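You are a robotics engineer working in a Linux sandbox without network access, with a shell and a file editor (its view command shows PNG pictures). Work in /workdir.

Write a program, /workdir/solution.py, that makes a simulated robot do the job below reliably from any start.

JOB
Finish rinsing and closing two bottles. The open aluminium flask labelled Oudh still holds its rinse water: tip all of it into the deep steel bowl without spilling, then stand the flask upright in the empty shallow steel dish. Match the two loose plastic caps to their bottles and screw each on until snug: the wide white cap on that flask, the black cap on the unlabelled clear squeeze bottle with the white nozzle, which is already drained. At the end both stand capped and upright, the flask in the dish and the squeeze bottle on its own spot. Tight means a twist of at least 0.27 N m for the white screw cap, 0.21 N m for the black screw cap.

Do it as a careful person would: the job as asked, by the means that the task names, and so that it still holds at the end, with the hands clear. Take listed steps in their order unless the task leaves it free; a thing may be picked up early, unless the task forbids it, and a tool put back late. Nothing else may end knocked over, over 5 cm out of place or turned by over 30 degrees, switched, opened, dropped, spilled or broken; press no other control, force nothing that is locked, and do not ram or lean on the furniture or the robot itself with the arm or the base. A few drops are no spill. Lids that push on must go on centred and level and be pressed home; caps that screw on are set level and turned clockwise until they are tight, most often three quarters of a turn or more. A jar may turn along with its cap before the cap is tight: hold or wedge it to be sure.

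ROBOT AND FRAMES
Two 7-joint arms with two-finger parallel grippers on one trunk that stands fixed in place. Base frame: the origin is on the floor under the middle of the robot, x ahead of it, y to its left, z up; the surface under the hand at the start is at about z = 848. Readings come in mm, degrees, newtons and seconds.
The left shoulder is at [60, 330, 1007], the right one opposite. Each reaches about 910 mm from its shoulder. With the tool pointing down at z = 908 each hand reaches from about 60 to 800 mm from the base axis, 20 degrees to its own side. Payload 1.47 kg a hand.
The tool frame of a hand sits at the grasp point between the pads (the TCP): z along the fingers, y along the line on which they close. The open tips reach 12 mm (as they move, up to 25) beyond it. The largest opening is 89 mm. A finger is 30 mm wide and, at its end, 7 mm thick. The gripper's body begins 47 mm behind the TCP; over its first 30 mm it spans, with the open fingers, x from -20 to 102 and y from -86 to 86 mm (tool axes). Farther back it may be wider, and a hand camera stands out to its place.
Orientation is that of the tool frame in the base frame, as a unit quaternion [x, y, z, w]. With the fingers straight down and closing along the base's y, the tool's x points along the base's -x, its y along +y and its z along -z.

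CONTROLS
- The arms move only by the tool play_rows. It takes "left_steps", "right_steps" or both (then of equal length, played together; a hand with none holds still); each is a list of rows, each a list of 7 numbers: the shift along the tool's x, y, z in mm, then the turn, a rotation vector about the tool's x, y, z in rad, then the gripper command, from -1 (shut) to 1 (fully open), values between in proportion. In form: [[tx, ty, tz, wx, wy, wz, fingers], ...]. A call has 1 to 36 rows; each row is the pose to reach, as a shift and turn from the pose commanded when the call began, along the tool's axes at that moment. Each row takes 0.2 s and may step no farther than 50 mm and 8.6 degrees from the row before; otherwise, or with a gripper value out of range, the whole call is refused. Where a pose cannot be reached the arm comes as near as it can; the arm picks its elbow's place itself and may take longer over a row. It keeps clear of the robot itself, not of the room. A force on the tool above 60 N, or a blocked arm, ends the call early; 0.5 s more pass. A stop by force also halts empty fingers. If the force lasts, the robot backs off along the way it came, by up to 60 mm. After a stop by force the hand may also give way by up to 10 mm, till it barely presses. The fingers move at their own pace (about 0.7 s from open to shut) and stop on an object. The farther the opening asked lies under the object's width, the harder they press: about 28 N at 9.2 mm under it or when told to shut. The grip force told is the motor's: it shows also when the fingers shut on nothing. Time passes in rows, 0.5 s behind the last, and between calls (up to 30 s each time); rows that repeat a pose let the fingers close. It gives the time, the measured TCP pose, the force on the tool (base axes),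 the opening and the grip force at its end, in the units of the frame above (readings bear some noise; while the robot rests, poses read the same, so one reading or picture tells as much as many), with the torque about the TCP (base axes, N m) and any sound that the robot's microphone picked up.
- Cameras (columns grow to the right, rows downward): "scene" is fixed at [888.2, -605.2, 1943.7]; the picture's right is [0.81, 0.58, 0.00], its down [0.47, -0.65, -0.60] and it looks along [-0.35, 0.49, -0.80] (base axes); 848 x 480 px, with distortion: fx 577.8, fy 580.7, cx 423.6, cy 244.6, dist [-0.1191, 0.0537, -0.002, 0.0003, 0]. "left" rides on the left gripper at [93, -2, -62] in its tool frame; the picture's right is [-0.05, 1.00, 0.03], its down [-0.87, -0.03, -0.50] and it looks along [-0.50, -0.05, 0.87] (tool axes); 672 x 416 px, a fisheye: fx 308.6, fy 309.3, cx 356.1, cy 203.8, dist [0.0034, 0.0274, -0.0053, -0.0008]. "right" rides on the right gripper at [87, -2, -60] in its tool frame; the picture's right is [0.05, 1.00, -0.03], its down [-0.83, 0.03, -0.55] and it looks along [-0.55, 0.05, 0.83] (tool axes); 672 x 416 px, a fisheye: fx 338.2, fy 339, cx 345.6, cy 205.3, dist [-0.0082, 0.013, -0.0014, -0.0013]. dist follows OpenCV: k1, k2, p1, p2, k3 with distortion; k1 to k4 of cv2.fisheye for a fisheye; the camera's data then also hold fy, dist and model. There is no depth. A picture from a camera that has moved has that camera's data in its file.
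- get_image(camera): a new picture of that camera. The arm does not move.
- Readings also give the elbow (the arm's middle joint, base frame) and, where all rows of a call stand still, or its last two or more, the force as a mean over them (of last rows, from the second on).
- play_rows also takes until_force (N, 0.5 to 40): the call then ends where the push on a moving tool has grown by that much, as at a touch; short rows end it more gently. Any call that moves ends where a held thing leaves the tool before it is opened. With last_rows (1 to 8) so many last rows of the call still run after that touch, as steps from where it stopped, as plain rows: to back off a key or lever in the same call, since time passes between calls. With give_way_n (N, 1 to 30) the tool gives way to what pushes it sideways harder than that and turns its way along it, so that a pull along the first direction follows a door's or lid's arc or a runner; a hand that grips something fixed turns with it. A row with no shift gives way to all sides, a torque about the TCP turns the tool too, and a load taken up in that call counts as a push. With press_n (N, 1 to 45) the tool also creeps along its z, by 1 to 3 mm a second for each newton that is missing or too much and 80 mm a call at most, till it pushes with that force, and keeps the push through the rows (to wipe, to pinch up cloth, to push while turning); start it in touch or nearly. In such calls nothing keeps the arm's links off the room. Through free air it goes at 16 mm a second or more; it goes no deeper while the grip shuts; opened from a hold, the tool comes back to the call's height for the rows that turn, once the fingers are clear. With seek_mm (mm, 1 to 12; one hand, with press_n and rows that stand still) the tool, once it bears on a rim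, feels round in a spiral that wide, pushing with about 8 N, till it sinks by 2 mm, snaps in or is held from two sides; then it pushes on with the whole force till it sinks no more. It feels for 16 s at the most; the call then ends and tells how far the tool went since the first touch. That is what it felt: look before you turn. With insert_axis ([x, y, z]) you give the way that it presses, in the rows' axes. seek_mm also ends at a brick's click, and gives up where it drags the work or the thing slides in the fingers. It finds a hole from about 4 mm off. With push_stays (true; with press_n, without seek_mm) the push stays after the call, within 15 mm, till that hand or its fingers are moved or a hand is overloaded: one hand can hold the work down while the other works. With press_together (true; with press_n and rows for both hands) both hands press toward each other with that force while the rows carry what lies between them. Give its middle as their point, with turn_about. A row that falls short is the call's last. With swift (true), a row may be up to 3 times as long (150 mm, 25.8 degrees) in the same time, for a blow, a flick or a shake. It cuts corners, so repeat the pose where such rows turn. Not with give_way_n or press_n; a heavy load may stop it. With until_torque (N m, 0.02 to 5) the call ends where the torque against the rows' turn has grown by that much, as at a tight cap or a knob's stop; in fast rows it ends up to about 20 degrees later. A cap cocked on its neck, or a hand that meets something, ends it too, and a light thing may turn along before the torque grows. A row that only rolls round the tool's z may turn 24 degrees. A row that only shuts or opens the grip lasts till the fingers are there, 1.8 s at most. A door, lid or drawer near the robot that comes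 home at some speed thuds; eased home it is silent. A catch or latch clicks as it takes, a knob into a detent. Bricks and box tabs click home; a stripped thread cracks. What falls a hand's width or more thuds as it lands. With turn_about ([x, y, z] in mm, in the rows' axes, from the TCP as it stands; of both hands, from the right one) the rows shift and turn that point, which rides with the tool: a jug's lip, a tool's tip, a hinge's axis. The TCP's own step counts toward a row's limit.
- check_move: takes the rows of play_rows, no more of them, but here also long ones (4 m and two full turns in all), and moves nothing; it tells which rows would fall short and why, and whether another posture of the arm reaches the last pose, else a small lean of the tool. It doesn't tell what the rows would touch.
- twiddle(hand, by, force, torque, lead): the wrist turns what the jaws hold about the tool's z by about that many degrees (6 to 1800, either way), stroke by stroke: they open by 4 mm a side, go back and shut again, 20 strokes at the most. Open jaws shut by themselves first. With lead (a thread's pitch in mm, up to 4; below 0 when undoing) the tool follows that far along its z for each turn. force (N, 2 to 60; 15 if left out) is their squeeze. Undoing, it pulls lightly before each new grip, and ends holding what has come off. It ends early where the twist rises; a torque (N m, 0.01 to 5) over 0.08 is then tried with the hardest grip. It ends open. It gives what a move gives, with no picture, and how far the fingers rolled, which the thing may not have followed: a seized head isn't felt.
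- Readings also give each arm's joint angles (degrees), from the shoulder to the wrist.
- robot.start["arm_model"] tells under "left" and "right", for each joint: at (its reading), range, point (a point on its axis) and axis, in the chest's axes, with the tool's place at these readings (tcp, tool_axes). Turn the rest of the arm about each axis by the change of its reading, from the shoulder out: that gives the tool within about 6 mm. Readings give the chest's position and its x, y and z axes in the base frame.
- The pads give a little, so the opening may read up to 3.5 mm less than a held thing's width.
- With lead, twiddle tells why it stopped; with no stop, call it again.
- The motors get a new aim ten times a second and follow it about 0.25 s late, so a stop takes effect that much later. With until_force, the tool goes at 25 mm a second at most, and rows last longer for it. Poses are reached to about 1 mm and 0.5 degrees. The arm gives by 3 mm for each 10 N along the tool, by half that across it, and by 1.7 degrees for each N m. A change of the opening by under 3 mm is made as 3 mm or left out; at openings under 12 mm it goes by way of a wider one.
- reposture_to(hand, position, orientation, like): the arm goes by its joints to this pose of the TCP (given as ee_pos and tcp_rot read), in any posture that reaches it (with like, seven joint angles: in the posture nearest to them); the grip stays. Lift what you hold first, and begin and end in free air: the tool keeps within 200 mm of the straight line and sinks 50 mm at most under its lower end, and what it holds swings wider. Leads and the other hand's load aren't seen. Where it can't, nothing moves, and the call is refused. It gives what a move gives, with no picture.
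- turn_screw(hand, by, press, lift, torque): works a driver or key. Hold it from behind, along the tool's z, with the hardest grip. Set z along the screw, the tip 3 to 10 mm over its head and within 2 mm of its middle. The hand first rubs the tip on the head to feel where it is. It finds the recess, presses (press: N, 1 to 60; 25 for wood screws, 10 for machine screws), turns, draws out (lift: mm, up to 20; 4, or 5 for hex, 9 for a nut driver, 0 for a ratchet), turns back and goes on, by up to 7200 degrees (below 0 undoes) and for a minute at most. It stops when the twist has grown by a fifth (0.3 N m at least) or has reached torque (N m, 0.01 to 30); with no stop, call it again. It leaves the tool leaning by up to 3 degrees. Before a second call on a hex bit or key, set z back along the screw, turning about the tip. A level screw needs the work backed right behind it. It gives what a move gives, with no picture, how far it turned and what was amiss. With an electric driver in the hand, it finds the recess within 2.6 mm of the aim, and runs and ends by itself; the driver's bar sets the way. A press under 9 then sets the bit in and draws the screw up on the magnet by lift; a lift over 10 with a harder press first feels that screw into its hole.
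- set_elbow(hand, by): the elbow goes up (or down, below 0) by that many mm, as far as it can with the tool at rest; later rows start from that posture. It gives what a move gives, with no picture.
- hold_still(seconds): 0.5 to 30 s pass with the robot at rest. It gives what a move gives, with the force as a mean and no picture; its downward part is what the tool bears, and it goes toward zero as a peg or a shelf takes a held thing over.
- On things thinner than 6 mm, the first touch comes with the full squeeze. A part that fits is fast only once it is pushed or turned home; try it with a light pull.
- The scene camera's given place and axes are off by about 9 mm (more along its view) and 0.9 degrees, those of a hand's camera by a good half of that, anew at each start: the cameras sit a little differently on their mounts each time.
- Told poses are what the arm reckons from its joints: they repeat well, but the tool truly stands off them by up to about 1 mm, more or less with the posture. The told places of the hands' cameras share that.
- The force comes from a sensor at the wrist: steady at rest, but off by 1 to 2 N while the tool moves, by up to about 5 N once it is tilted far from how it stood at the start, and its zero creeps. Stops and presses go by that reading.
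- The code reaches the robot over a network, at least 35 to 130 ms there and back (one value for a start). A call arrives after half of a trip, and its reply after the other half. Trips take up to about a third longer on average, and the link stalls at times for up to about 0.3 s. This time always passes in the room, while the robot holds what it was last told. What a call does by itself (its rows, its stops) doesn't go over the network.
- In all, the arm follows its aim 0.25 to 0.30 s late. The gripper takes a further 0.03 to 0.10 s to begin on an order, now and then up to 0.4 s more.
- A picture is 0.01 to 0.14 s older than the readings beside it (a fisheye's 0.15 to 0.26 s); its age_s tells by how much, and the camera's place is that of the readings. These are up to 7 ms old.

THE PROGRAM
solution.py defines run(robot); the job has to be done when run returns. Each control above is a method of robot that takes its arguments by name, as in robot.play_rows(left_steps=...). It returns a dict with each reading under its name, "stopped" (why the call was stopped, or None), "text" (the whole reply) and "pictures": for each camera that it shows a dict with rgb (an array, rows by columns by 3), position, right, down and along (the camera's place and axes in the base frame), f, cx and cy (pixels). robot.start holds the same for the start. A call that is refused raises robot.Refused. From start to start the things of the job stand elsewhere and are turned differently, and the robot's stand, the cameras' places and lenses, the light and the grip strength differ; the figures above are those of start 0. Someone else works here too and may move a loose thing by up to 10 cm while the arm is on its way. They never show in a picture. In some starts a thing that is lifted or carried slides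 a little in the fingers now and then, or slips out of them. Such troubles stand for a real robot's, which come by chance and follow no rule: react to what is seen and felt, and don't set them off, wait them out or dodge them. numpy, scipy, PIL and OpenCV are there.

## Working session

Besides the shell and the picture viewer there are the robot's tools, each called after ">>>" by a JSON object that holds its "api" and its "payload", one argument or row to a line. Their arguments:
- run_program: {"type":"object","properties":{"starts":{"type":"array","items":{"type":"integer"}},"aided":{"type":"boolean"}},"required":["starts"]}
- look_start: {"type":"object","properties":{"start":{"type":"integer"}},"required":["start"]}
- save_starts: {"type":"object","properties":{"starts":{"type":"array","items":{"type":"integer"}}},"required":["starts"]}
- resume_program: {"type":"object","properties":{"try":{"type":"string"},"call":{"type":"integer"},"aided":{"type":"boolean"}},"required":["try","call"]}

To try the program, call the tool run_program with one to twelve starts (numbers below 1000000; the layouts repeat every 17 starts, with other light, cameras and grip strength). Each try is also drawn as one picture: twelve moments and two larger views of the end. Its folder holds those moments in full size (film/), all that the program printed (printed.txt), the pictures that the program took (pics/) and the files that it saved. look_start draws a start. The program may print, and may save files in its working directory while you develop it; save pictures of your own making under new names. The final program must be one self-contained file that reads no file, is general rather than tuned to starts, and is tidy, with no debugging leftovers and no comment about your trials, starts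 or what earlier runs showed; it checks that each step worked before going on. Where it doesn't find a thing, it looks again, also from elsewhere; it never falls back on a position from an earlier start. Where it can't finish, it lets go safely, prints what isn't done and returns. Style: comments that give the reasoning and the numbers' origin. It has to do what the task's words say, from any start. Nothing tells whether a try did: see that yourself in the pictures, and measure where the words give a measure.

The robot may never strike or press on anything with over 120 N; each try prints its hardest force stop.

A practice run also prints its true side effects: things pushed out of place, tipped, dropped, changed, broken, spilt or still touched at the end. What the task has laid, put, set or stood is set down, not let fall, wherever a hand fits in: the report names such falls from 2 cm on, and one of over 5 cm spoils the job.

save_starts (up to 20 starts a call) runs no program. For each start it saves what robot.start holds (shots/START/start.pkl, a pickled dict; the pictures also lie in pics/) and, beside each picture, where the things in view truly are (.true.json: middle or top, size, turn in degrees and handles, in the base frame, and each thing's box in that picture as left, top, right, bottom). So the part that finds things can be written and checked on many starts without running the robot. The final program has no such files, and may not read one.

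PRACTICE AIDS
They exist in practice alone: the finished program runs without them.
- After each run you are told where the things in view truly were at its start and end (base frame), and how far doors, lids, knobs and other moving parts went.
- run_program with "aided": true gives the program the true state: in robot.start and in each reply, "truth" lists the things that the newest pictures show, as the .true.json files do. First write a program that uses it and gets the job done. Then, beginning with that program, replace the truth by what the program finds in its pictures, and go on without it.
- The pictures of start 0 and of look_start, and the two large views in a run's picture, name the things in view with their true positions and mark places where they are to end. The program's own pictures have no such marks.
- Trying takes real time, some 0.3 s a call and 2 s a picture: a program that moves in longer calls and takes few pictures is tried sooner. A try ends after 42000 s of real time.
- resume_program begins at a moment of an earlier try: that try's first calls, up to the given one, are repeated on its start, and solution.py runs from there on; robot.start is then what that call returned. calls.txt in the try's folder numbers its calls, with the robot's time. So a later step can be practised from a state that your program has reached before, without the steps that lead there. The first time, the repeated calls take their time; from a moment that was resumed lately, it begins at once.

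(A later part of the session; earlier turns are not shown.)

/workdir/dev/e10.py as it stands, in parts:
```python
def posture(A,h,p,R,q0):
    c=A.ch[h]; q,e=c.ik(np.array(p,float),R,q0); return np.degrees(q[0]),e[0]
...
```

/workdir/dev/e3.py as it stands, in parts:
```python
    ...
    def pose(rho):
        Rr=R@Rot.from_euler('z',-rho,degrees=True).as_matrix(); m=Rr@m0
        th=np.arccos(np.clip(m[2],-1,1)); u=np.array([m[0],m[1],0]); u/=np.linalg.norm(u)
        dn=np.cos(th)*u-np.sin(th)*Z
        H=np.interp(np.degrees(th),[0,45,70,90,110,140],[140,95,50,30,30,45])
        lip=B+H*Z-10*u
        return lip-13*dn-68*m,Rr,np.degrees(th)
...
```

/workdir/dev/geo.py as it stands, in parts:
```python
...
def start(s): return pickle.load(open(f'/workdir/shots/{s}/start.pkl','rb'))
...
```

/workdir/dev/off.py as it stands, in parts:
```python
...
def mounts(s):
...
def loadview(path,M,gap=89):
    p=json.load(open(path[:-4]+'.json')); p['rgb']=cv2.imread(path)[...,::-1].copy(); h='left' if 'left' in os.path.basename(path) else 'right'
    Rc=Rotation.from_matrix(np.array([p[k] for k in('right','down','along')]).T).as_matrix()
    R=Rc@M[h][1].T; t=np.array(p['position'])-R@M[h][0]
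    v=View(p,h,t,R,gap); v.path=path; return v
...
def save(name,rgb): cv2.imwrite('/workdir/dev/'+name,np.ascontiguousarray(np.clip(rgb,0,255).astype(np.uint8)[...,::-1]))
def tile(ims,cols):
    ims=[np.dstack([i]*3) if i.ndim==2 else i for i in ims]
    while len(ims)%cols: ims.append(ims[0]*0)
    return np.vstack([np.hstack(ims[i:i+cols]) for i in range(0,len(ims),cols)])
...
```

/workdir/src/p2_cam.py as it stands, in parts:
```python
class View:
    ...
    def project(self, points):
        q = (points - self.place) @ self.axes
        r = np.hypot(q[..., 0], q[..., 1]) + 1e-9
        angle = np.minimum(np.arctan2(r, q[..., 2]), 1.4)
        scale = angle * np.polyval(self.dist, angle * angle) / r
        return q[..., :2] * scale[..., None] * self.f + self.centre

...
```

View /workdir/shots/3/pics/000_scene.png

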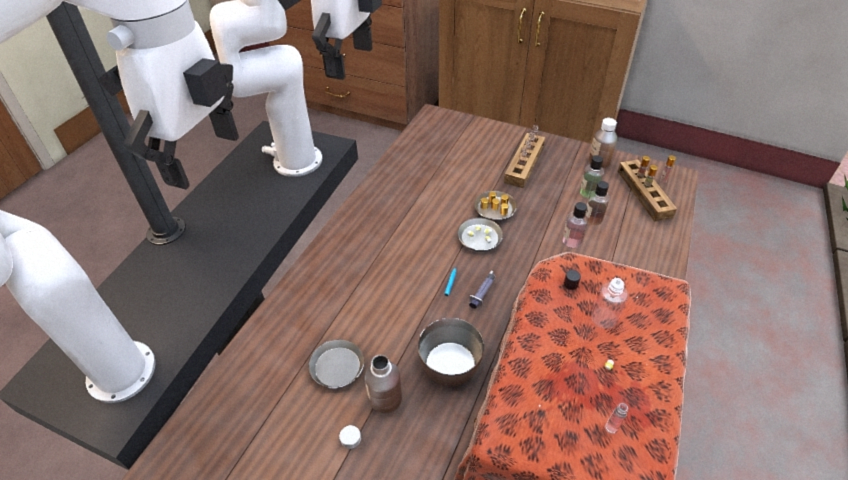

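```bash
cd /workdir; ls runs/006_start3 runs/006_start3/film runs/005_start3/film; python -c "
import sys; sys.path.insert(0,'dev'); import geo, numpy as np
st=geo.start(0); print(st['arm_model']); print(st['text'][:1500])
"; cat runs/006_start3/printed.txt | cut -c1-230 | head -70
```

```text
runs/005_start3/film:
00_0s.png
01_9s.png
02_21s.png
03_28s.png
04_33s.png
05_45s.png
06_51s.png
07_63s.png
08_69s.png
09_76s.png
10_89s.png
11_93s.png

runs/006_start3:
calls.txt
film
film.png
pics
printed.txt
solution.py

runs/006_start3/film:
00_0s.png
01_16s.png
02_33s.png
03_45s.png
04_57s.png
05_69s.png
06_89s.png
07_100s.png
08_112s.png
09_128s.png
10_152s.png
11_162s.png
{'left': {'at': [69.03, -26.94, -27.27, 107.74, -12.04, 96.54, -136.83], 'range': [[-175.0, 175.0], [-116.0, 118.0], [-175.0, 175.0], [-3.0, 181.0], [-175.0, 175.0], [-95.0, 178.0], [-175.0, 175.0]], 'point': [[60.0, 330.0, 0.0], [60.0, 330.0, 0.0], [12.5, 453.9, 261.2], [49.8, 423.7, 282.3], [303.7, 209.3, 396.0], [303.7, 209.3, 396.0], [359.1, 157.6, 298.8]], 'axis': [[0.0, 0.0, -1.0], [0.9338, 0.3579, 0.0], [0.1621, -0.423, -0.8915], [0.6838, 0.6996, -0.2076], [-0.727, 0.6774, -0.1119], [0.6817, 0.7316, -0.0002], [0.0016, -0.0012, 1.0]], 'slides': [False, False, False, False, False, False, False], 'tcp': [358.9, 157.8, 149.1], 'tool_axes': [[-1.0, -0.0034, 0.0016], [-0.0034, 1.0, 0.0012], [-0.0016, 0.0012, -1.0]]}, 'right': {'at': [61.6, -20.74, -21.85, 111.06, -7.57, 88.32, -138.77], 'range': [[-175.0, 175.0], [-116.0, 118.0], [-175.0, 175.0], [-3.0, 181.0], [-175.0, 175.0], [-95.0, 178.0], [-175.0, 175.0]], 'point': [[60.0, -330.0, 0.0], [60.0, -330.0, 0.0], [10.7, -421.3, 274.0], [49.5, -390.5, 291.3], [315.3, -170.9, 358.0], [315.3, -170.9, 358.0], [372.4, -120.7, 261.0]], 'axis': [[0.0, 0.0, 1.0],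 [-0.8797, 0.4756, 0.0], [-0.1684, -0.3114, 0.9352], [-0.6509, 0.7477, 0.1318], [0.7514, 0.6592, -0.0293], [-0.6595, 0.7517, 0.0001], [-0.0001, 0.0001, -1.0]], 'slides': [False, False, False, False, False, False, False], 'tcp': [372.4, -120.7, 111.2], 'tool_axes': [[-1.0, -0.0006, 0.0001], [-0.0006, 1.0, 0.0001], [-0.0001, 0.0001, -1.0]]}}
time: 0.0
left_ee_pos: [358.8, 157.8, 1156.1]
left_tcp_rot: [-0.002, 1.0, 0.001, -0.001]
left_wrist_force: [0.0, 0.0, 0.0]
left_ft_torque: [0.0, 0.0, 0.0]
left_finger_gap: 88.8
left_gripper_force: 0.1
left_joint angles: [69.0, -26.9, -27.3, 107.7, -12.0, 96.5, -136.8]
left_elbow: [50.1, 424.0, 1289.0]
right_ee_pos: [372.4, -120.7, 1118.3]
right_tcp_rot: [0.0, 1.0, 0.0, 0.0]
right_wrist_force: [0.0, 0.0, 0.0]
right_ft_torque: [0.0, 0.0, 0.0]
right_finger_gap: 88.8
right_gripper_force: 0.0
right_joint angles: [61.6, -20.7, -21.9, 111.1, -7.6, 88.3, -138.8]
right_elbow: [50.1, -389.9, 1298.1]
chest position: [-0.1, -0.0, 1007.1]
chest axes: [[1.0, 0.0002, 0.0], [-0.0002, 1.0, 0.0], [0.0, 0.0, 1.0]]
True
 t 97.2 right [508.4, -283.2, 922.6] [0.939, -0.343, -0.001, 0.002] F [-0.2, 0.1, -0.3] T [-0.02, -0.03, 0.0] gap 88.3 0.1 q [10.9, -0.5, -4.9, 125.2, -0.3, 55.5, 46.3] None
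cap t 102.7 [ 507.9 -283.9  750.3] yaw -40.1 F [-0.2, 0.2, -0.1] T [-0.05, -0.04, 0.01] gap 33.1 27.5 | F [0.4, 0.2, 0.0] T [0.0, 0.01, -0.05] 88.8 None {}
   truth {'name': 'white screw cap', 'centre': [508.0, -282.0, 903.0], 'size': [34.0, 34.0, 16.0], 'yaw': -94.0, 'tilt': 0, 'foot_top_z': [895.0, 911.0]}
 t 107.2 left [409.5, -81.2, 906.9] [0.559, -0.471, 0.522, 0.44] F [0.1, 0.4, -0.2] T [-0.04, -0.04, -0.03] gap 88.8 0.1 q [30.2, 14.7, 1.7, 141.2, 127.6, 70.3, -161.4] None
 t 110.4 left [423.0, -160.2, 781.1] [0.561, -0.47, 0.522, 0.438] F [0.4, 0.2, -0.1] T [-0.02, -0.04, -0.06] gap 88.8 0.0 q [34.3, 43.3, 5.2, 121.9, 136.3, 72.5, -172.3] None
 t 112.4 left [423.1, -159.2, 781.8] [0.561, -0.47, 0.522, 0.437] F [0.4, 0.3, -0.4] T [-0.08, -0.05, -0.05] gap 55.7 28.0 q [34.3, 43.2, 5.2, 122.0, 136.3, 72.6, -172.4] None
above t 116.3 [ 424.6 -167.5  882.6] yaw -40.1 F [-0.1, 0.1, -0.3] T [-0.01, -0.01, 0.0] gap 33.1 27.5 | F [0.1, 0.1, -0.3] T [-0.05, -0.03, -0.03] 55.7 None {}
-90 every row is in reach
-60 every row is in reach
-30 every row is in reach
30 every row is in reach
60 every row is in reach
90 every row is in reach
120 every row is in reach
150 every row is in reach
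touch t 119.7 [ 425.3 -167.3  867.9] yaw -40.1 F [-0.5, 0.1, 0.1] T [-0.15, -0.03, -0.01] gap 33.1 27.8 | F [0.1, 0.4, 0.1] T [0.08, -0.06, -0.02] 55.7 stopped in row 10 (right hand): the force on the tool changed by as much as wa
   truth {'name': 'white screw cap', 'centre': [425.0, -166.0, 849.0], 'size': [34.0, 34.0, 16.0], 'yaw': -94.0, 'tilt': 0, 'foot_top_z': [841.0, 857.0]}
turn0.0 t 121.3 [ 425.4 -167.1  867.7] yaw -60.2 F [-1.3, -1.9, 3.6] T [-0.12, 0.04, 0.02] gap 33.1 28.3 | F [0.9, 1.2, -0.2] T [-0.06, 0.02, -0.02] 55.7 None {}
turn0.1 t 122.7 [ 425.3 -167.1  867.5] yaw -79.7 F [-2.6, -2.4, 4.8] T [-0.16, 0.06, 0.02] gap 33.1 27.8 | F [1.2, 1.9, 0.5] T [-0.06, 0.06, -0.02] 55.7 None {}
turn0.2 t 124.1 [ 424.7 -167.   867.3] yaw -99.8 F [-3.9, -1.8, 4.6] T [-0.08, 0.12, 0.01] gap 33.1 27.6 | F [2.5, 1.6, -0.3] T [-0.08, 0.13, 0.0] 55.7 None {}
turn0.3 t 125.5 [ 424.6 -166.9  867.1] yaw -119.7 F [-4.9, -1.8, 5.6] T [-0.06, 0.13, 0.02] gap 33.1 28.3 | F [2.8, 1.6, -0.2] T [-0.06, 0.15, -0.01] 55.7 None {}
   truth {'name': 'white screw cap', 'centre': [426.0, -166.0, 848.0], 'size': [34.0, 34.0, 16.0], 'yaw': -174.0, 'tilt': 0, 'foot_top_z': [840.0, 856.0]}
open t 127.7 [ 423.7 -167.6  867.2] yaw -119.7 F [-0.3, -0.1, -0.2] T [0.01, -0.06, 0.0] gap 44.4 0.0 | F [0.1, 0.0, -0.2] T [-0.05, -0.03, -0.05] 55.7 None {}
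shut t 132.3 [ 425.2 -167.1  865.3] yaw -40.4 F [-0.6, 0.0, -0.2] T [-0.02, -0.07, 0.0] gap 33.1 27.9 | F [0.5, 0.2, -0.2] T [-0.03, -0.05, -0.03] 55.7 None {}
turn1.0 t 133.9 [ 425.4 -167.1  865.1] yaw -60.3 F [-2.4, -1.5, 5.9] T [-0.14, 0.08, 0.01] gap 33.1 28.2 | F [1.6, 0.3, -0.3] T [-0.07, 0.0, 0.0] 55.7 None {}
turn1.1 t 135.3 [ 425.4 -167.6  864.8] yaw -80.2 F [-3.6, -1.8, 7.1] T [-0.17, -0.01, 0.02] gap 33.1 27.8 | F [2.5, 1.2, -0.7] T [0.06, 0.13, 0.02] 55.7 None {}
turn1.2 t 136.7 [ 424.6 -167.4  864.6] yaw -100.1 F [-3.1, -1.7, 4.1] T [-0.08, 0.05, 0.01] gap 33.1 28.0 | F [3.3, 0.6, -0.3] T [-0.11, 0.05, -0.04] 55.7 None {}
turn1.3 t 138.2 [ 424.7 -167.1  864.4] yaw -120.3 F [-4.5, -1.0, 5.0] T [-0.32, 0.04, 0.02] gap 33.1 27.4 | F [3.0, 0.9, 0.2] T [0.25, 0.08, 0.0] 55.7 None {}
   truth {'name': 'white screw cap', 'centre': [426.0, -166.0, 847.0], 'size': [34.0, 34.0, 16.0], 'yaw': 106.0, 'tilt': 0, 'foot_top_z': [839.0, 855.0]}
open t 140.5 [ 423.7 -167.5  864.6] yaw -120.3 F [-0.6, -0.1, -0.3] T [0.01, -0.09, 0.02] gap 44.4 0.0 | F [0.0, 0.0, -0.2] T [-0.05, -0.03, -0.02] 55.7 None {}
shut t 144.7 [ 425.1 -166.7  862.3] yaw -40.1 F [-0.4, -0.2, -0.3] T [-0.01, -0.03, 0.01] gap 33.1 28.0 | F [0.4, 0.3, -0.2] T [-0.02, -0.05, 0.0] 55.7 None {}
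turn2.0 t 146.1 [ 425.5 -166.7  862.1] yaw -59.7 F [-2.6, -1.0, 4.2] T [-0.03, -0.01, 0.02] gap 33.1 28.3 | F [1.7, 0.8, -0.1] T [-0.04, 0.07, -0.03] 55.7 None {}
turn2.1 t 147.5 [ 425.3 -166.6  861.8] yaw -80.2 F [-2.7, -1.2, 4.2] T [-0.03, -0.01, 0.02] gap 33.1 28.3 | F [2.3, 0.6, -0.4] T [-0.07, 0.07, -0.01] 55.7 None {}
turn2.2 t 149.0 [ 424.8 -166.7  861.5] yaw -99.8 F [-2.8, -0.9, 4.1] T [-0.08, -0.01, 0.02] gap 33.1 27.5 | F [2.7, 0.9, -0.1] T [-0.02, 0.08, -0.04] 55.7 None {}
turn2.3 t 150.4 [ 424.8 -166.8  861.3] yaw -119.7 F [-2.7, -1.4, 4.2] T [-0.21, -0.06, 0.01] gap 33.1 27.7 | F [2.8, 0.7, -0.5] T [-0.05, 0.1, -0.02] 55.7 None {}
   truth {'name': 'white screw cap', 'centre': [426.0, -166.0, 846.0], 'size': [34.0, 34.0, 16.0], 'yaw': 27.0, 'tilt': 0, 'foot_top_z': [838.0, 854.0]}
open t 152.1 [ 425.1 -166.5  861.2] yaw -119.7 F [-0.1, 0.1, -0.3] T [-0.01, -0.01, 0.01] gap 43.7 0.1 | F [-0.2, 0.2, -0.3] T [-0.07, -0.04, 0.0] 55.7 None {}
shut t 156.4 [ 425.1 -166.9  859.2] yaw -40.2 F [-0.7, -0.5, -0.1] T [-0.03, -0.02, 0.0] gap 33.6 28.3 | F [0.7, 0.7, -0.1] T [-0.02, -0.04, -0.03] 55.7 None {}
turn3.0 t 157.8 [ 425.2 -166.8  859. ] yaw -60.0 F [-2.7, -1.6, 4.3] T [-0.03, -0.02, 0.11] gap 33.6 28.0 | F [1.9, 1.3, -0.3] T [-0.11, 0.08, -0.12] 55.7 None {}
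turn3.1 t 159.2 [ 424.2 -166.3  858.8] yaw -71.8 F [-0.9, 0.3, -0.4] T [-0.06, 0.03, 0.02] gap 33.6 28.3 | F [1.0, 0.0, -0.1] T [0.01, -0.01, -0.05] 55.7 stopped in row 4 (right hand): the torque grew by the amount asked; the comm
   truth {'name': 'white screw cap', 'centre': [425.0, -165.0, 846.0], 'size': [34.0, 34.0, 16.0], 'yaw': -5.0, 'tilt': 0, 'foot_top_z': [837.0, 854.0]}
```

```bash
cd /workdir; cat > src/p1_head.py <<'EOF'
import itertools
import math
from dataclasses import dataclass, replace

import cv2
import numpy as np
from scipy import ndimage, optimize
from scipy.spatial.distance import cdist
from scipy.spatial.transform import Rotation

HANDS = ("left", "right")
OTHER = {"left": "right", "right": "left"}
SIDE = {"left": 1, "right": -1}
UP = np.array([0.0, 0.0, 1.0])
OPEN = 89


def turn(axis, degrees):
    """Matrices of turns about 'x', 'y' or 'z'."""
    i, j = {"x": (1, 2), "y": (2, 0), "z": (0, 1)}[axis]
    matrix = np.zeros(np.shape(degrees) + (3, 3)) + np.eye(3)
    matrix[..., i, i] = matrix[..., j, j] = np.cos(np.radians(degrees))
    matrix[..., j, i] = np.sin(np.radians(degrees))
    matrix[..., i, j] = -matrix[..., j, i]
    return matrix


# A pose is seven numbers. After the TCP's place come the azimuth toward which the tool leans and its pitch from
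# straight down (the camera is on the upper, far side), then a tilt of hand and load toward (azimuth - swing).
# Straight lines between poses without tilt keep a load upright.
AZIMUTH, PITCH, TILT, SWING = range(3, 7)


def pose_at(place, azimuth, pitch, tilt=0, swing=0):
    return np.array([*place, azimuth, pitch, tilt, swing], float)


def shifted(pose, shift):
    return pose + np.r_[shift, 0, 0, 0, 0]


def load_axes(pose):
    """Axes of a thing that was gripped upright: x away from the hand, z along the thing."""
    return turn("z", pose[..., AZIMUTH] - pose[..., SWING]) @ turn("y", pose[..., TILT]) @ turn("z", pose[..., SWING])


def tool_axes(pose):
    return load_axes(pose) @ turn("y", -pose[..., PITCH]) * (1, -1, -1)


def heading(azimuth):
    return turn("z", azimuth)[:, 0]


def bearing(vector):
    return math.degrees(math.atan2(vector[1], vector[0]))


def apart(a, b):
    """Level distance."""
    return np.linalg.norm((a - b)[..., :2], axis=-1)


def blur(image, sigma):
    return cv2.GaussianBlur(image, (0, 0), sigma)


def fingertip(gap):
    """How far the fingers end beyond the TCP: they swing on parallel links."""
    return np.interp(gap, [25, 45, 65, 89], [25, 23, 19.5, 12])
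EOF
grep -n "ring(" src/*.py
cat > src/p5_arm.py <<'EOF'


def hand_balls(gap):
    """Balls (x, y, z, radius; tool axes) that fill out a hand, its camera and its wrist; the pads' come first."""
    face, tip = gap / 2, fingertip(gap)
    pads = [(x, face + 4, tip - z, 7.5) for x in (-8, 8) for z in (7, 22, 37)]
    links = [(0, face + 14, tip - 48, 14), (0, min(face + 36, 72), tip - 68, 16), (0, min(face + 30, 68), -72, 17)]
    body = [(0, 12, -68, 22), (0, 36, -68, 22), (0, 22, -100, 35), (0, 18, -135, 39), (-36, 10, -90, 18), (-36, 10, -110, 18)]
    camera = [(x, 11, z, 17) for x in (80, 102) for z in (-70, -92)]
    paired = [(x, side * y, z, r) for x, y, z, r in pads + links + body + camera for side in (-1, 1)]
    return np.array(paired + [(55, 0, -105, 22), (0, 0, -170, 45), (0, 0, -215, 45), (0, 0, -260, 45)], float)


PAD_BALLS = 12


class Arm:
    """Kinematics of one arm from the model that the robot tells; it works on many postures (radians) at once."""

    def __init__(self, start, hand):
        model = start["arm_model"][hand]
        origin, chest = np.array(start["chest position"]), np.array(start["chest axes"])
        self.zero = np.radians(model["at"])
        self.limits = np.radians(model["range"]).T
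        self.points = np.array(model["point"]) @ chest + origin
        self.hinges = np.array(model["axis"]) @ chest
        self.hinges /= np.linalg.norm(self.hinges, axis=1, keepdims=True)
        self.skew = np.array([np.cross(np.eye(3), hinge) for hinge in self.hinges])
        self.tcp = np.array(model["tcp"]) @ chest + origin
        self.axes = Rotation.from_matrix((np.array(model["tool_axes"]) @ chest).T).as_matrix()
        self.shoulder = self.points[1]
        self.length = sum(np.linalg.norm(self.points[3] - self.points[j]) for j in (1, 5))

    def forward(self, joints):
        """TCP, tool axes, and a point and the direction of each joint's axis."""
        rotation, shift = np.tile(np.eye(3), (len(joints), 1, 1)), np.zeros((len(joints), 3))
        points, hinges = [], []
        for j, change in enumerate((joints - self.zero).T[..., None, None]):
            points.append(rotation @ self.points[j] + shift)
            hinges.append(rotation @ self.hinges[j])
            skew = self.skew[j]
            rotation = rotation @ (np.eye(3) + np.sin(change) * skew + (1 - np.cos(change)) * (skew @ skew))
            shift = points[-1] - rotation @ self.points[j]
        return rotation @ self.tcp + shift, rotation @ self.axes, np.stack(points, 1), np.stack(hinges, 1)

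    def solve(self, joints, poses, rounds, upright=0):
        """Postures for these poses by damped least squares, and which of them get there.

        With upright, the spare freedom is used to keep the elbow over the arm (third joint at zero).
        """
        wanted = tool_axes(poses)
        for count in range(rounds + 1):
            tcp, axes, points, hinges = self.forward(joints)
            rest = Rotation.from_matrix(wanted @ axes.transpose(0, 2, 1)).as_rotvec()
            # 300 mm, about the length of hand and wrist, weigh as much as one radian.
            error = np.hstack([(poses[:, :3] - tcp) / 300, rest, -upright * joints[:, 2:3]])
            if count == rounds:
                return joints, np.linalg.norm(error[:, :6], axis=1) < 1 / 300
            slopes = np.dstack([np.cross(hinges, tcp[:, None] - points) / 300, hinges, np.zeros((len(joints), 7))])
            slopes[:, 2, 6] = upright
            step = (slopes @ np.linalg.solve(slopes.transpose(0, 2, 1) @ slopes + 1e-3 * np.eye(7), error[..., None]))[..., 0]
            joints = np.clip(joints + step / np.maximum(1, np.abs(step).max(1, keepdims=True) / 0.5), *self.limits)

    def postures(self, poses):
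        """All postures with the elbow up that reach these poses, and the number of the pose for each."""
        wrists = np.radians(list(itertools.product((-120, 0, 120), (-50, 70), (-110, 110))))
        numbers = np.repeat(np.arange(len(poses)), len(wrists))
        seeds = np.hstack([np.tile(np.radians([25, 10, 0, 110]), (len(numbers), 1)), np.tile(wrists, (len(poses), 1))])
        joints, reached = self.solve(seeds, poses[numbers], 22, upright=0.3)
        joints, numbers = joints[reached], numbers[reached]
        distinct = np.unique(np.c_[numbers, np.rint(joints[:, 4:] / 0.8)], axis=0, return_index=True)[1]
        return joints[distinct], numbers[distinct]

    def balls(self, joints, tool_balls):
        """Middles and radii of the tool's balls and of the arm's, the shoulder's end last."""
        tcp, axes, points, hinges = self.forward(joints)
        elbow, wrist = points[:, 3], points[:, 5]
        back = hinges[:, 4] * np.sign(((elbow - wrist) * hinges[:, 4]).sum(1, keepdims=True))
        arm = [wrist + back * along for along in (0, 80, 160, 240, 320)] + [elbow, (elbow + self.shoulder) / 2]
        middles = np.hstack([tcp[:, None] + tool_balls[:, :3] @ axes.transpose(0, 2, 1), np.stack(arm, 1)])
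        return middles, np.r_[tool_balls[:, 3], 60, 55, 55, 55, 55, 70, 70]

    def strain(self, joints):
        """Cost of being near a joint's end, the arm's full stretch or the wrist's singular posture."""
        margin = np.degrees(np.minimum(joints - self.limits[0], self.limits[1] - joints).min(1))
        slack = self.length - np.linalg.norm(self.forward(joints)[2][:, 5] - self.shoulder, axis=1)
        return 2 * np.exp(-margin / 5) + 3 * np.exp(-slack / 8) + 0.7 * np.exp(-np.degrees(np.abs(joints[:, 5])) / 10)
EOF
cat > dev/t.py <<'EOF'
exec(open('/workdir/dev/off.py').read())
import re
st=geo.start(3); arm=Arm(st,'right'); print(arm.length)
print(open('/workdir/runs/005_start3/printed.txt').read()[:6000])
print(sorted(os.listdir('/workdir/runs/005_start3/pics'))[:60:2])
EOF
python dev/t.py | cut -c1-200
```

```text
src/p1_head.py:55:def bearing(vector):
648.7423661270057
 t 2.5 left [560.5, 130.3, 959.6] [0.663, -0.558, 0.381, 0.322] F [0.0, 0.4, 0.0] T [-0.02, -0.02, 0.0] gap 88.8 0.0 q [5.0, 9.1, -2.1, 122.3, 73.6, 61.9, -123.6] None
 t 8.8 right [461.2, -167.6, 948.9] [0.782, -0.139, 0.599, 0.106] F [0.5, -0.4, -0.1] T [0.01, 0.01, 0.04] gap 88.8 0.1 q [46.6, -9.9, 1.3, 154.2, -98.8, 64.8, 143.4] None
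 t 10.2 right [462.0, -167.1, 798.1] [0.781, -0.139, 0.599, 0.106] F [0.6, -0.3, -0.6] T [-0.02, -0.05, 0.03] gap 88.8 0.0 q [46.7, 22.4, 3.0, 147.6, -107.7, 72.8, 169.9] None
weigh empty [0.5, -0.5, -0.6] [-0.02, -0.06, 0.04] 88.8 0.0 []
 t 13.6 right [534.1, -194.2, 778.0] [0.781, -0.14, 0.599, 0.107] F [0.3, -0.3, -0.5] T [-0.02, -0.04, 0.03] gap 88.8 0.1 q [39.8, 29.6, -2.7, 139.5, -119.3, 68.1, 170.8] None
 t 15.7 right [534.2, -194.5, 778.1] [0.782, -0.139, 0.599, 0.106] F [0.4, -0.2, -0.4] T [-0.01, -0.04, 0.02] gap 55.7 27.6 q [39.7, 29.5, -2.7, 139.5, -119.4, 68.1, 170.8] None
weigh full [0.6, 0.0, -1.2] [-0.02, -0.03, -0.02] 55.7 27.9 []
   truth {'name': 'aluminium flask', 'centre': [533.0, -193.0, 804.0], 'size': [58.0, 58.0, 123.0], 'yaw': -94.0, 'tilt': 0, 'foot_top_z': [743.0, 866.0]}
weigh full [0.5, -0.3, -1.0] [0.0, 0.0, 0.03] 55.7 28.0 []
34 t 26.2 right [602.1, -147.1, 844.7] [0.787, 0.102, 0.539, 0.281] F [0.5, -0.1, -1.0] T [-0.01, -0.01, 0.0] gap 55.7 27.9 q [41.3, 26.0, -6.5, 127.5, -114.4, 59.0, 121.4] None
weigh  [0.4, -0.1, -1.1] [-0.01, -0.03, 0.01] 55.7 27.7 []
weigh  [0.5, -0.2, -1.2] [-0.01, -0.04, 0.01] 55.7 28.0 []
53 t 31.7 right [602.1, -160.6, 837.6] [0.756, 0.24, 0.482, 0.372] F [0.5, -0.2, -1.1] T [0.0, -0.03, 0.01] gap 55.7 27.9 q [41.8, 26.5, -8.4, 128.6, -116.2, 58.7, 103.4] None
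weigh  [0.4, -0.2, -1.1] [0.0, -0.03, 0.01] 55.7 27.9 []
weigh  [0.4, -0.2, -1.1] [0.0, -0.03, -0.01] 55.7 27.8 []
67 t 36.7 right [605.1, -166.5, 829.0] [0.72, 0.334, 0.43, 0.431] F [0.2, -0.3, -1.4] T [-0.02, -0.08, 0.04] gap 55.7 27.5 q [42.2, 28.0, -9.7, 128.1, -117.1, 58.4, 90.1] None
weigh  [0.3, -0.4, -1.6] [-0.02, -0.1, 0.05] 55.7 27.8 []
weigh  [0.2, -0.3, -1.6] [-0.02, -0.11, 0.05] 55.7 27.5 []
77 t 41.4 right [607.2, -168.9, 828.8] [0.686, 0.396, 0.391, 0.468] F [0.3, -0.4, -1.1] T [0.01, -0.04, 0.04] gap 55.7 28.0 q [42.7, 28.2, -10.6, 128.0, -117.6, 58.0, 80.5] None
weigh  [0.5, -0.3, -1.4] [0.0, -0.08, 0.03] 55.7 27.9 []
weigh  [0.4, -0.3, -1.4] [-0.01, -0.07, 0.02] 55.7 27.6 []
86 t 46.1 right [610.2, -167.9, 830.5] [0.649, 0.458, 0.35, 0.497] F [0.4, -0.1, -1.2] T [0.0, -0.04, 0.02] gap 55.7 27.3 q [43.1, 28.1, -11.5, 127.6, -118.2, 56.9, 70.5] None
weigh  [0.4, -0.2, -1.2] [-0.01, -0.04, 0.02] 55.7 27.8 []
weigh  [0.5, -0.1, -1.1] [0.0, -0.03, 0.01] 55.7 28.0 []
95 t 50.8 right [614.4, -166.5, 837.3] [0.607, 0.509, 0.303, 0.53] F [0.3, -0.1, -0.9] T [0.0, -0.01, 0.0] gap 55.7 28.0 q [43.8, 28.0, -12.3, 126.7, -116.7, 56.6, 59.0] None
weigh  [0.5, -0.3, -1.1] [0.0, -0.03, 0.02] 55.7 27.7 []
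weigh  [0.6, -0.2, -1.0] [-0.01, -0.02, 0.01] 55.7 28.0 []
105 t 55.4 right [618.4, -162.5, 848.2] [0.562, 0.56, 0.257, 0.552] F [0.5, -0.2, -1.2] T [-0.02, -0.08, 0.01] gap 55.7 27.6 q [44.4, 26.7, -13.1, 126.2, -116.1, 55.4, 47.6] None
weigh  [0.5, -0.2, -1.1] [-0.02, -0.06, 0.01] 55.7 27.3 []
weigh  [0.5, -0.1, -1.0] [-0.01, -0.06, -0.01] 55.7 27.6 []
114 t 60.1 right [622.9, -157.3, 858.7] [0.508, 0.61, 0.207, 0.573] F [0.8, 0.0, -0.8] T [-0.02, -0.03, -0.02] gap 55.7 27.1 q [45.1, 25.9, -13.8, 125.4, -115.4, 54.4, 35.4] None
weigh  [0.9, -0.2, -1.1] [-0.02, -0.06, -0.01] 55.7 27.1 []
weigh  [0.9, -0.1, -1.1] [-0.03, -0.06, -0.02] 55.7 26.7 []
122 t 64.7 right [628.2, -150.0, 871.7] [0.457, 0.648, 0.159, 0.588] F [0.9, -0.6, -0.9] T [-0.03, -0.06, 0.03] gap 55.7 26.9 q [45.7, 25.1, -14.3, 124.0, -113.5, 53.6, 23.4] None
weigh  [0.4, -0.3, -1.1] [-0.02, -0.09, 0.03] 55.7 26.8 []
weigh  [0.5, -0.3, -1.1] [-0.02, -0.09, 0.03] 55.7 27.4 []
130 t 69.5 right [632.1, -140.9, 882.6] [0.398, 0.688, 0.109, 0.597] F [0.8, -0.3, -0.8] T [0.0, -0.02, 0.01] gap 55.7 27.2 q [46.3, 24.4, -14.6, 122.7, -112.1, 52.6, 11.2] None
weigh  [0.7, -0.4, -0.9] [-0.01, -0.04, 0.04] 55.7 27.3 []
weigh  [0.7, -0.4, -0.9] [-0.01, -0.04, 0.04] 55.7 27.1 []
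138 t 74.1 right [636.3, -132.2, 890.8] [0.336, 0.718, 0.05, 0.608] F [0.6, -0.2, -1.1] T [-0.03, -0.07, 0.0] gap 55.7 27.2 q [47.2, 24.7, -14.8, 121.0, -110.0, 52.9, -1.2] None
weigh  [0.5, -0.3, -1.0] [-0.02, -0.05, 0.02] 55.7 27.0 []
weigh  [0.5, -0.2, -1.0] [-0.02, -0.07, 0.01] 55.7 26.6 []
weigh after [0.3, -0.4, -0.9] [0.0, -0.07, 0.05] 55.7 26.1 []
   truth {'name': 'aluminium flask', 'centre': [534.0, -194.0, 875.0], 'size': [58.0, 58.0, 123.0], 'yaw': -94.0, 'tilt': 0, 'foot_top_z': [813.0, 936.0]}
 t 90.8 right [425.4, -167.5, 782.2] [0.782, -0.137, 0.599, 0.106] F [0.3, -0.4, -0.7] T [-0.01, -0.06, 0.04] gap 55.7 27.5 q [50.5, 24.3, 4.9, 150.2, -103.5, 75.6, 173.8] stopped in row 6 (right hand
n about the tool's z of: [0.0, -350.0]
chest position: [-0.0, 0.1, 1007.0]
chest axes: [[1.0, 0.0, 0.0], [0.0, 1.0, 0.0], [0.0, 0.0, 1.0]]
stopped in row 6 (right hand): the force on the tool changed by as much as was asked; the commanded pose now lies on the row's line, as far along as the tool got
   truth {'name': 'aluminium flask', 'centre': [425.0, -167.0, 788.0], 'size': [58.0, 58.0, 123.0], 'yaw': -94.0, 'tilt': 0, 'foot_top_z': [727.0, 850.0]}

['000_left.json', '000_right.json', '000_scene.json', '007_right.json', '012_right.json', '020_left.json', '025_left.json', '030_left.json', '034_left.json', '039_left.json', '041_right.json', '045_le
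```

```bash
cd /workdir; cat > dev/t.py <<'EOF'
exec(open('/workdir/dev/off.py').read())
st=geo.start(3); arm=Arm(st,'right'); M=mounts(3)
fs=sorted(glob.glob('/workdir/runs/005_start3/pics/*_left.png'))
Q=[[41.3, 26.0, -6.5, 127.5, -114.4, 59.0, 121.4],[43.1, 28.1, -11.5, 127.6, -118.2, 56.9, 70.5],[45.1, 25.9, -13.8, 125.4, -115.4, 54.4, 35.4],[47.2, 24.7, -14.8, 121.0, -110.0, 52.9, -1.2]]
ims=[]
for f,q in zip([fs[1],fs[5],fs[8],fs[11]],Q):
    v=loadview(f,M); c,r=arm.balls(np.radians([q]),hand_balls(56)); c=c[0]
    im=v.rgb.astype(np.uint8).copy()
    m=np.zeros(im.shape[:2],np.uint8)
    for p,rr in zip(c,r):
        d=p-v.place; a=np.cross(d,UP); a/=np.linalg.norm(a); b=np.cross(d,a); b/=np.linalg.norm(b); t=np.linspace(0,6.28,16)[:,None]
        cv2.fillConvexPoly(m,v.project(p+rr*(np.cos(t)*a+np.sin(t)*b)).astype(np.int32),1)
    im[cv2.morphologyEx(m,cv2.MORPH_GRADIENT,np.ones((2,2)))>0]=(0,255,0); ims.append(im)
save('m.png',tile(ims,2))
EOF
python dev/t.py
```

```text
(no output)
```

View /workdir/dev/m.png

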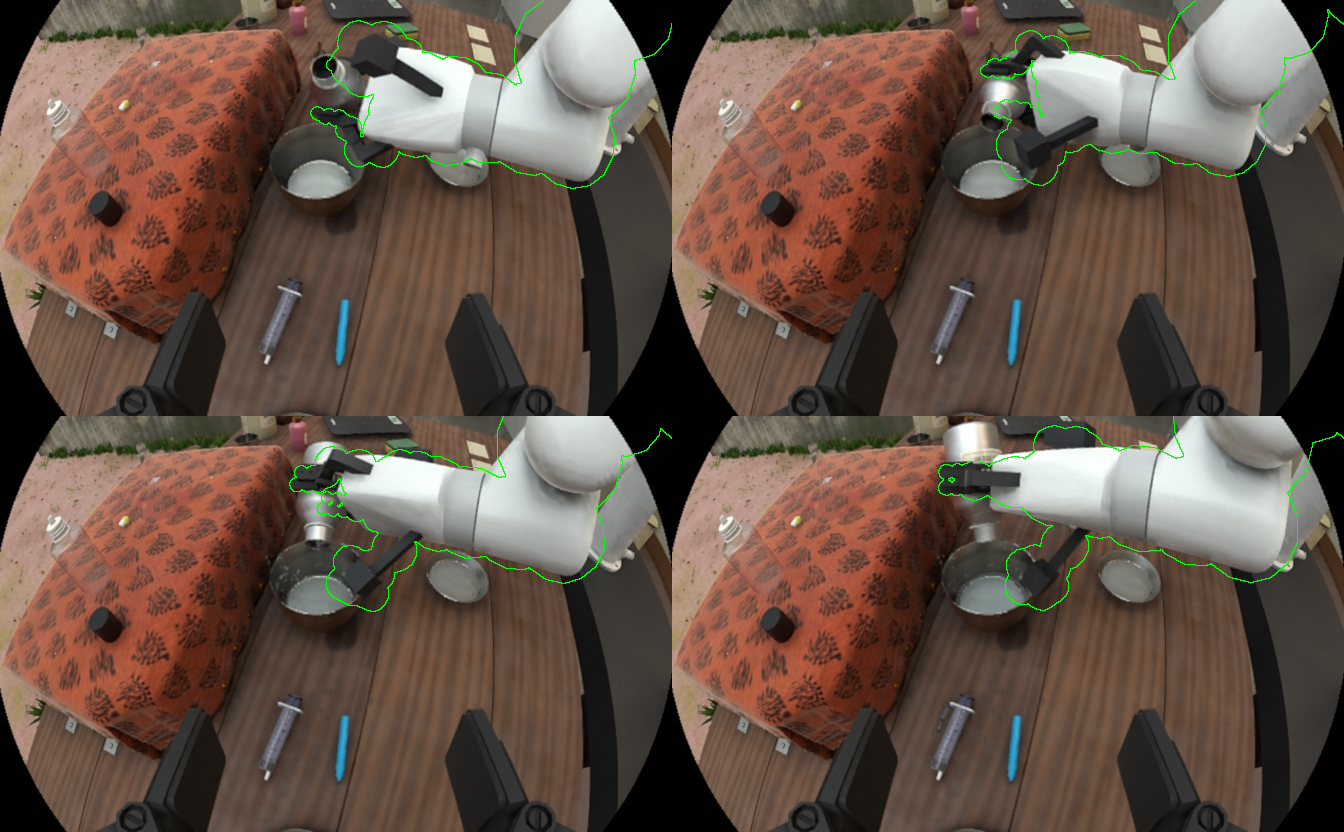

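```bash
cd /workdir; python - <<'EOF'
s=open('src/p5_arm.py').read()
s=s.replace('''    camera = [(x, 11, z, 17) for x in (80, 102) for z in (-70, -92)]
    paired = [(x, side * y, z, r) for x, y, z, r in pads + links + body + camera for side in (-1, 1)]
    return np.array(paired + [(55, 0, -105, 22), (0, 0, -170, 45), (0, 0, -215, 45), (0, 0, -260, 45)], float)
''','''    paired = [(x, side * y, z, r) for x, y, z, r in pads + links + body for side in (-1, 1)]
    camera = [(96, 0, -76, 26), (72, 0, -100, 14), (52, 0, -116, 14)]
    return np.array(paired + camera + [(0, 0, -z, 45) for z in (170, 215, 260)], float)
''')
open('src/p5_arm.py','w').write(s)
EOF
python dev/t.py; python - <<'EOF'
import cv2
im=cv2.imread('/workdir/dev/m.png'); 
import numpy as np
c=[im[y:y+220,x+250:x+520] for y in (0,416) for x in (0,672)]
cv2.imwrite('/workdir/dev/m.png',cv2.resize(np.hstack(c),None,fx=1.4,fy=1.4))
EOF
grep -o "The left[^.]*\.\|[^.]*about the tool's z of[^]]*]" -m2 runs/005_start3/printed.txt | head -3; sed -n 1,12p runs/005_start3/calls.txt | cut -c1-250
```

```text
n about the tool's z of: [0.0, -350.0]
1 2.5 s reposture_to
2 8.8 s reposture_to
3 10.2 s play_rows
4 11.8 s hold_still
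5 13.6 s play_rows
6 13.7 s get_image
7 15.7 s play_rows
8 16.7 s play_rows
9 18.2 s hold_still
10 18.3 s get_image
11 19.8 s play_rows
12 21.4 s hold_still
```

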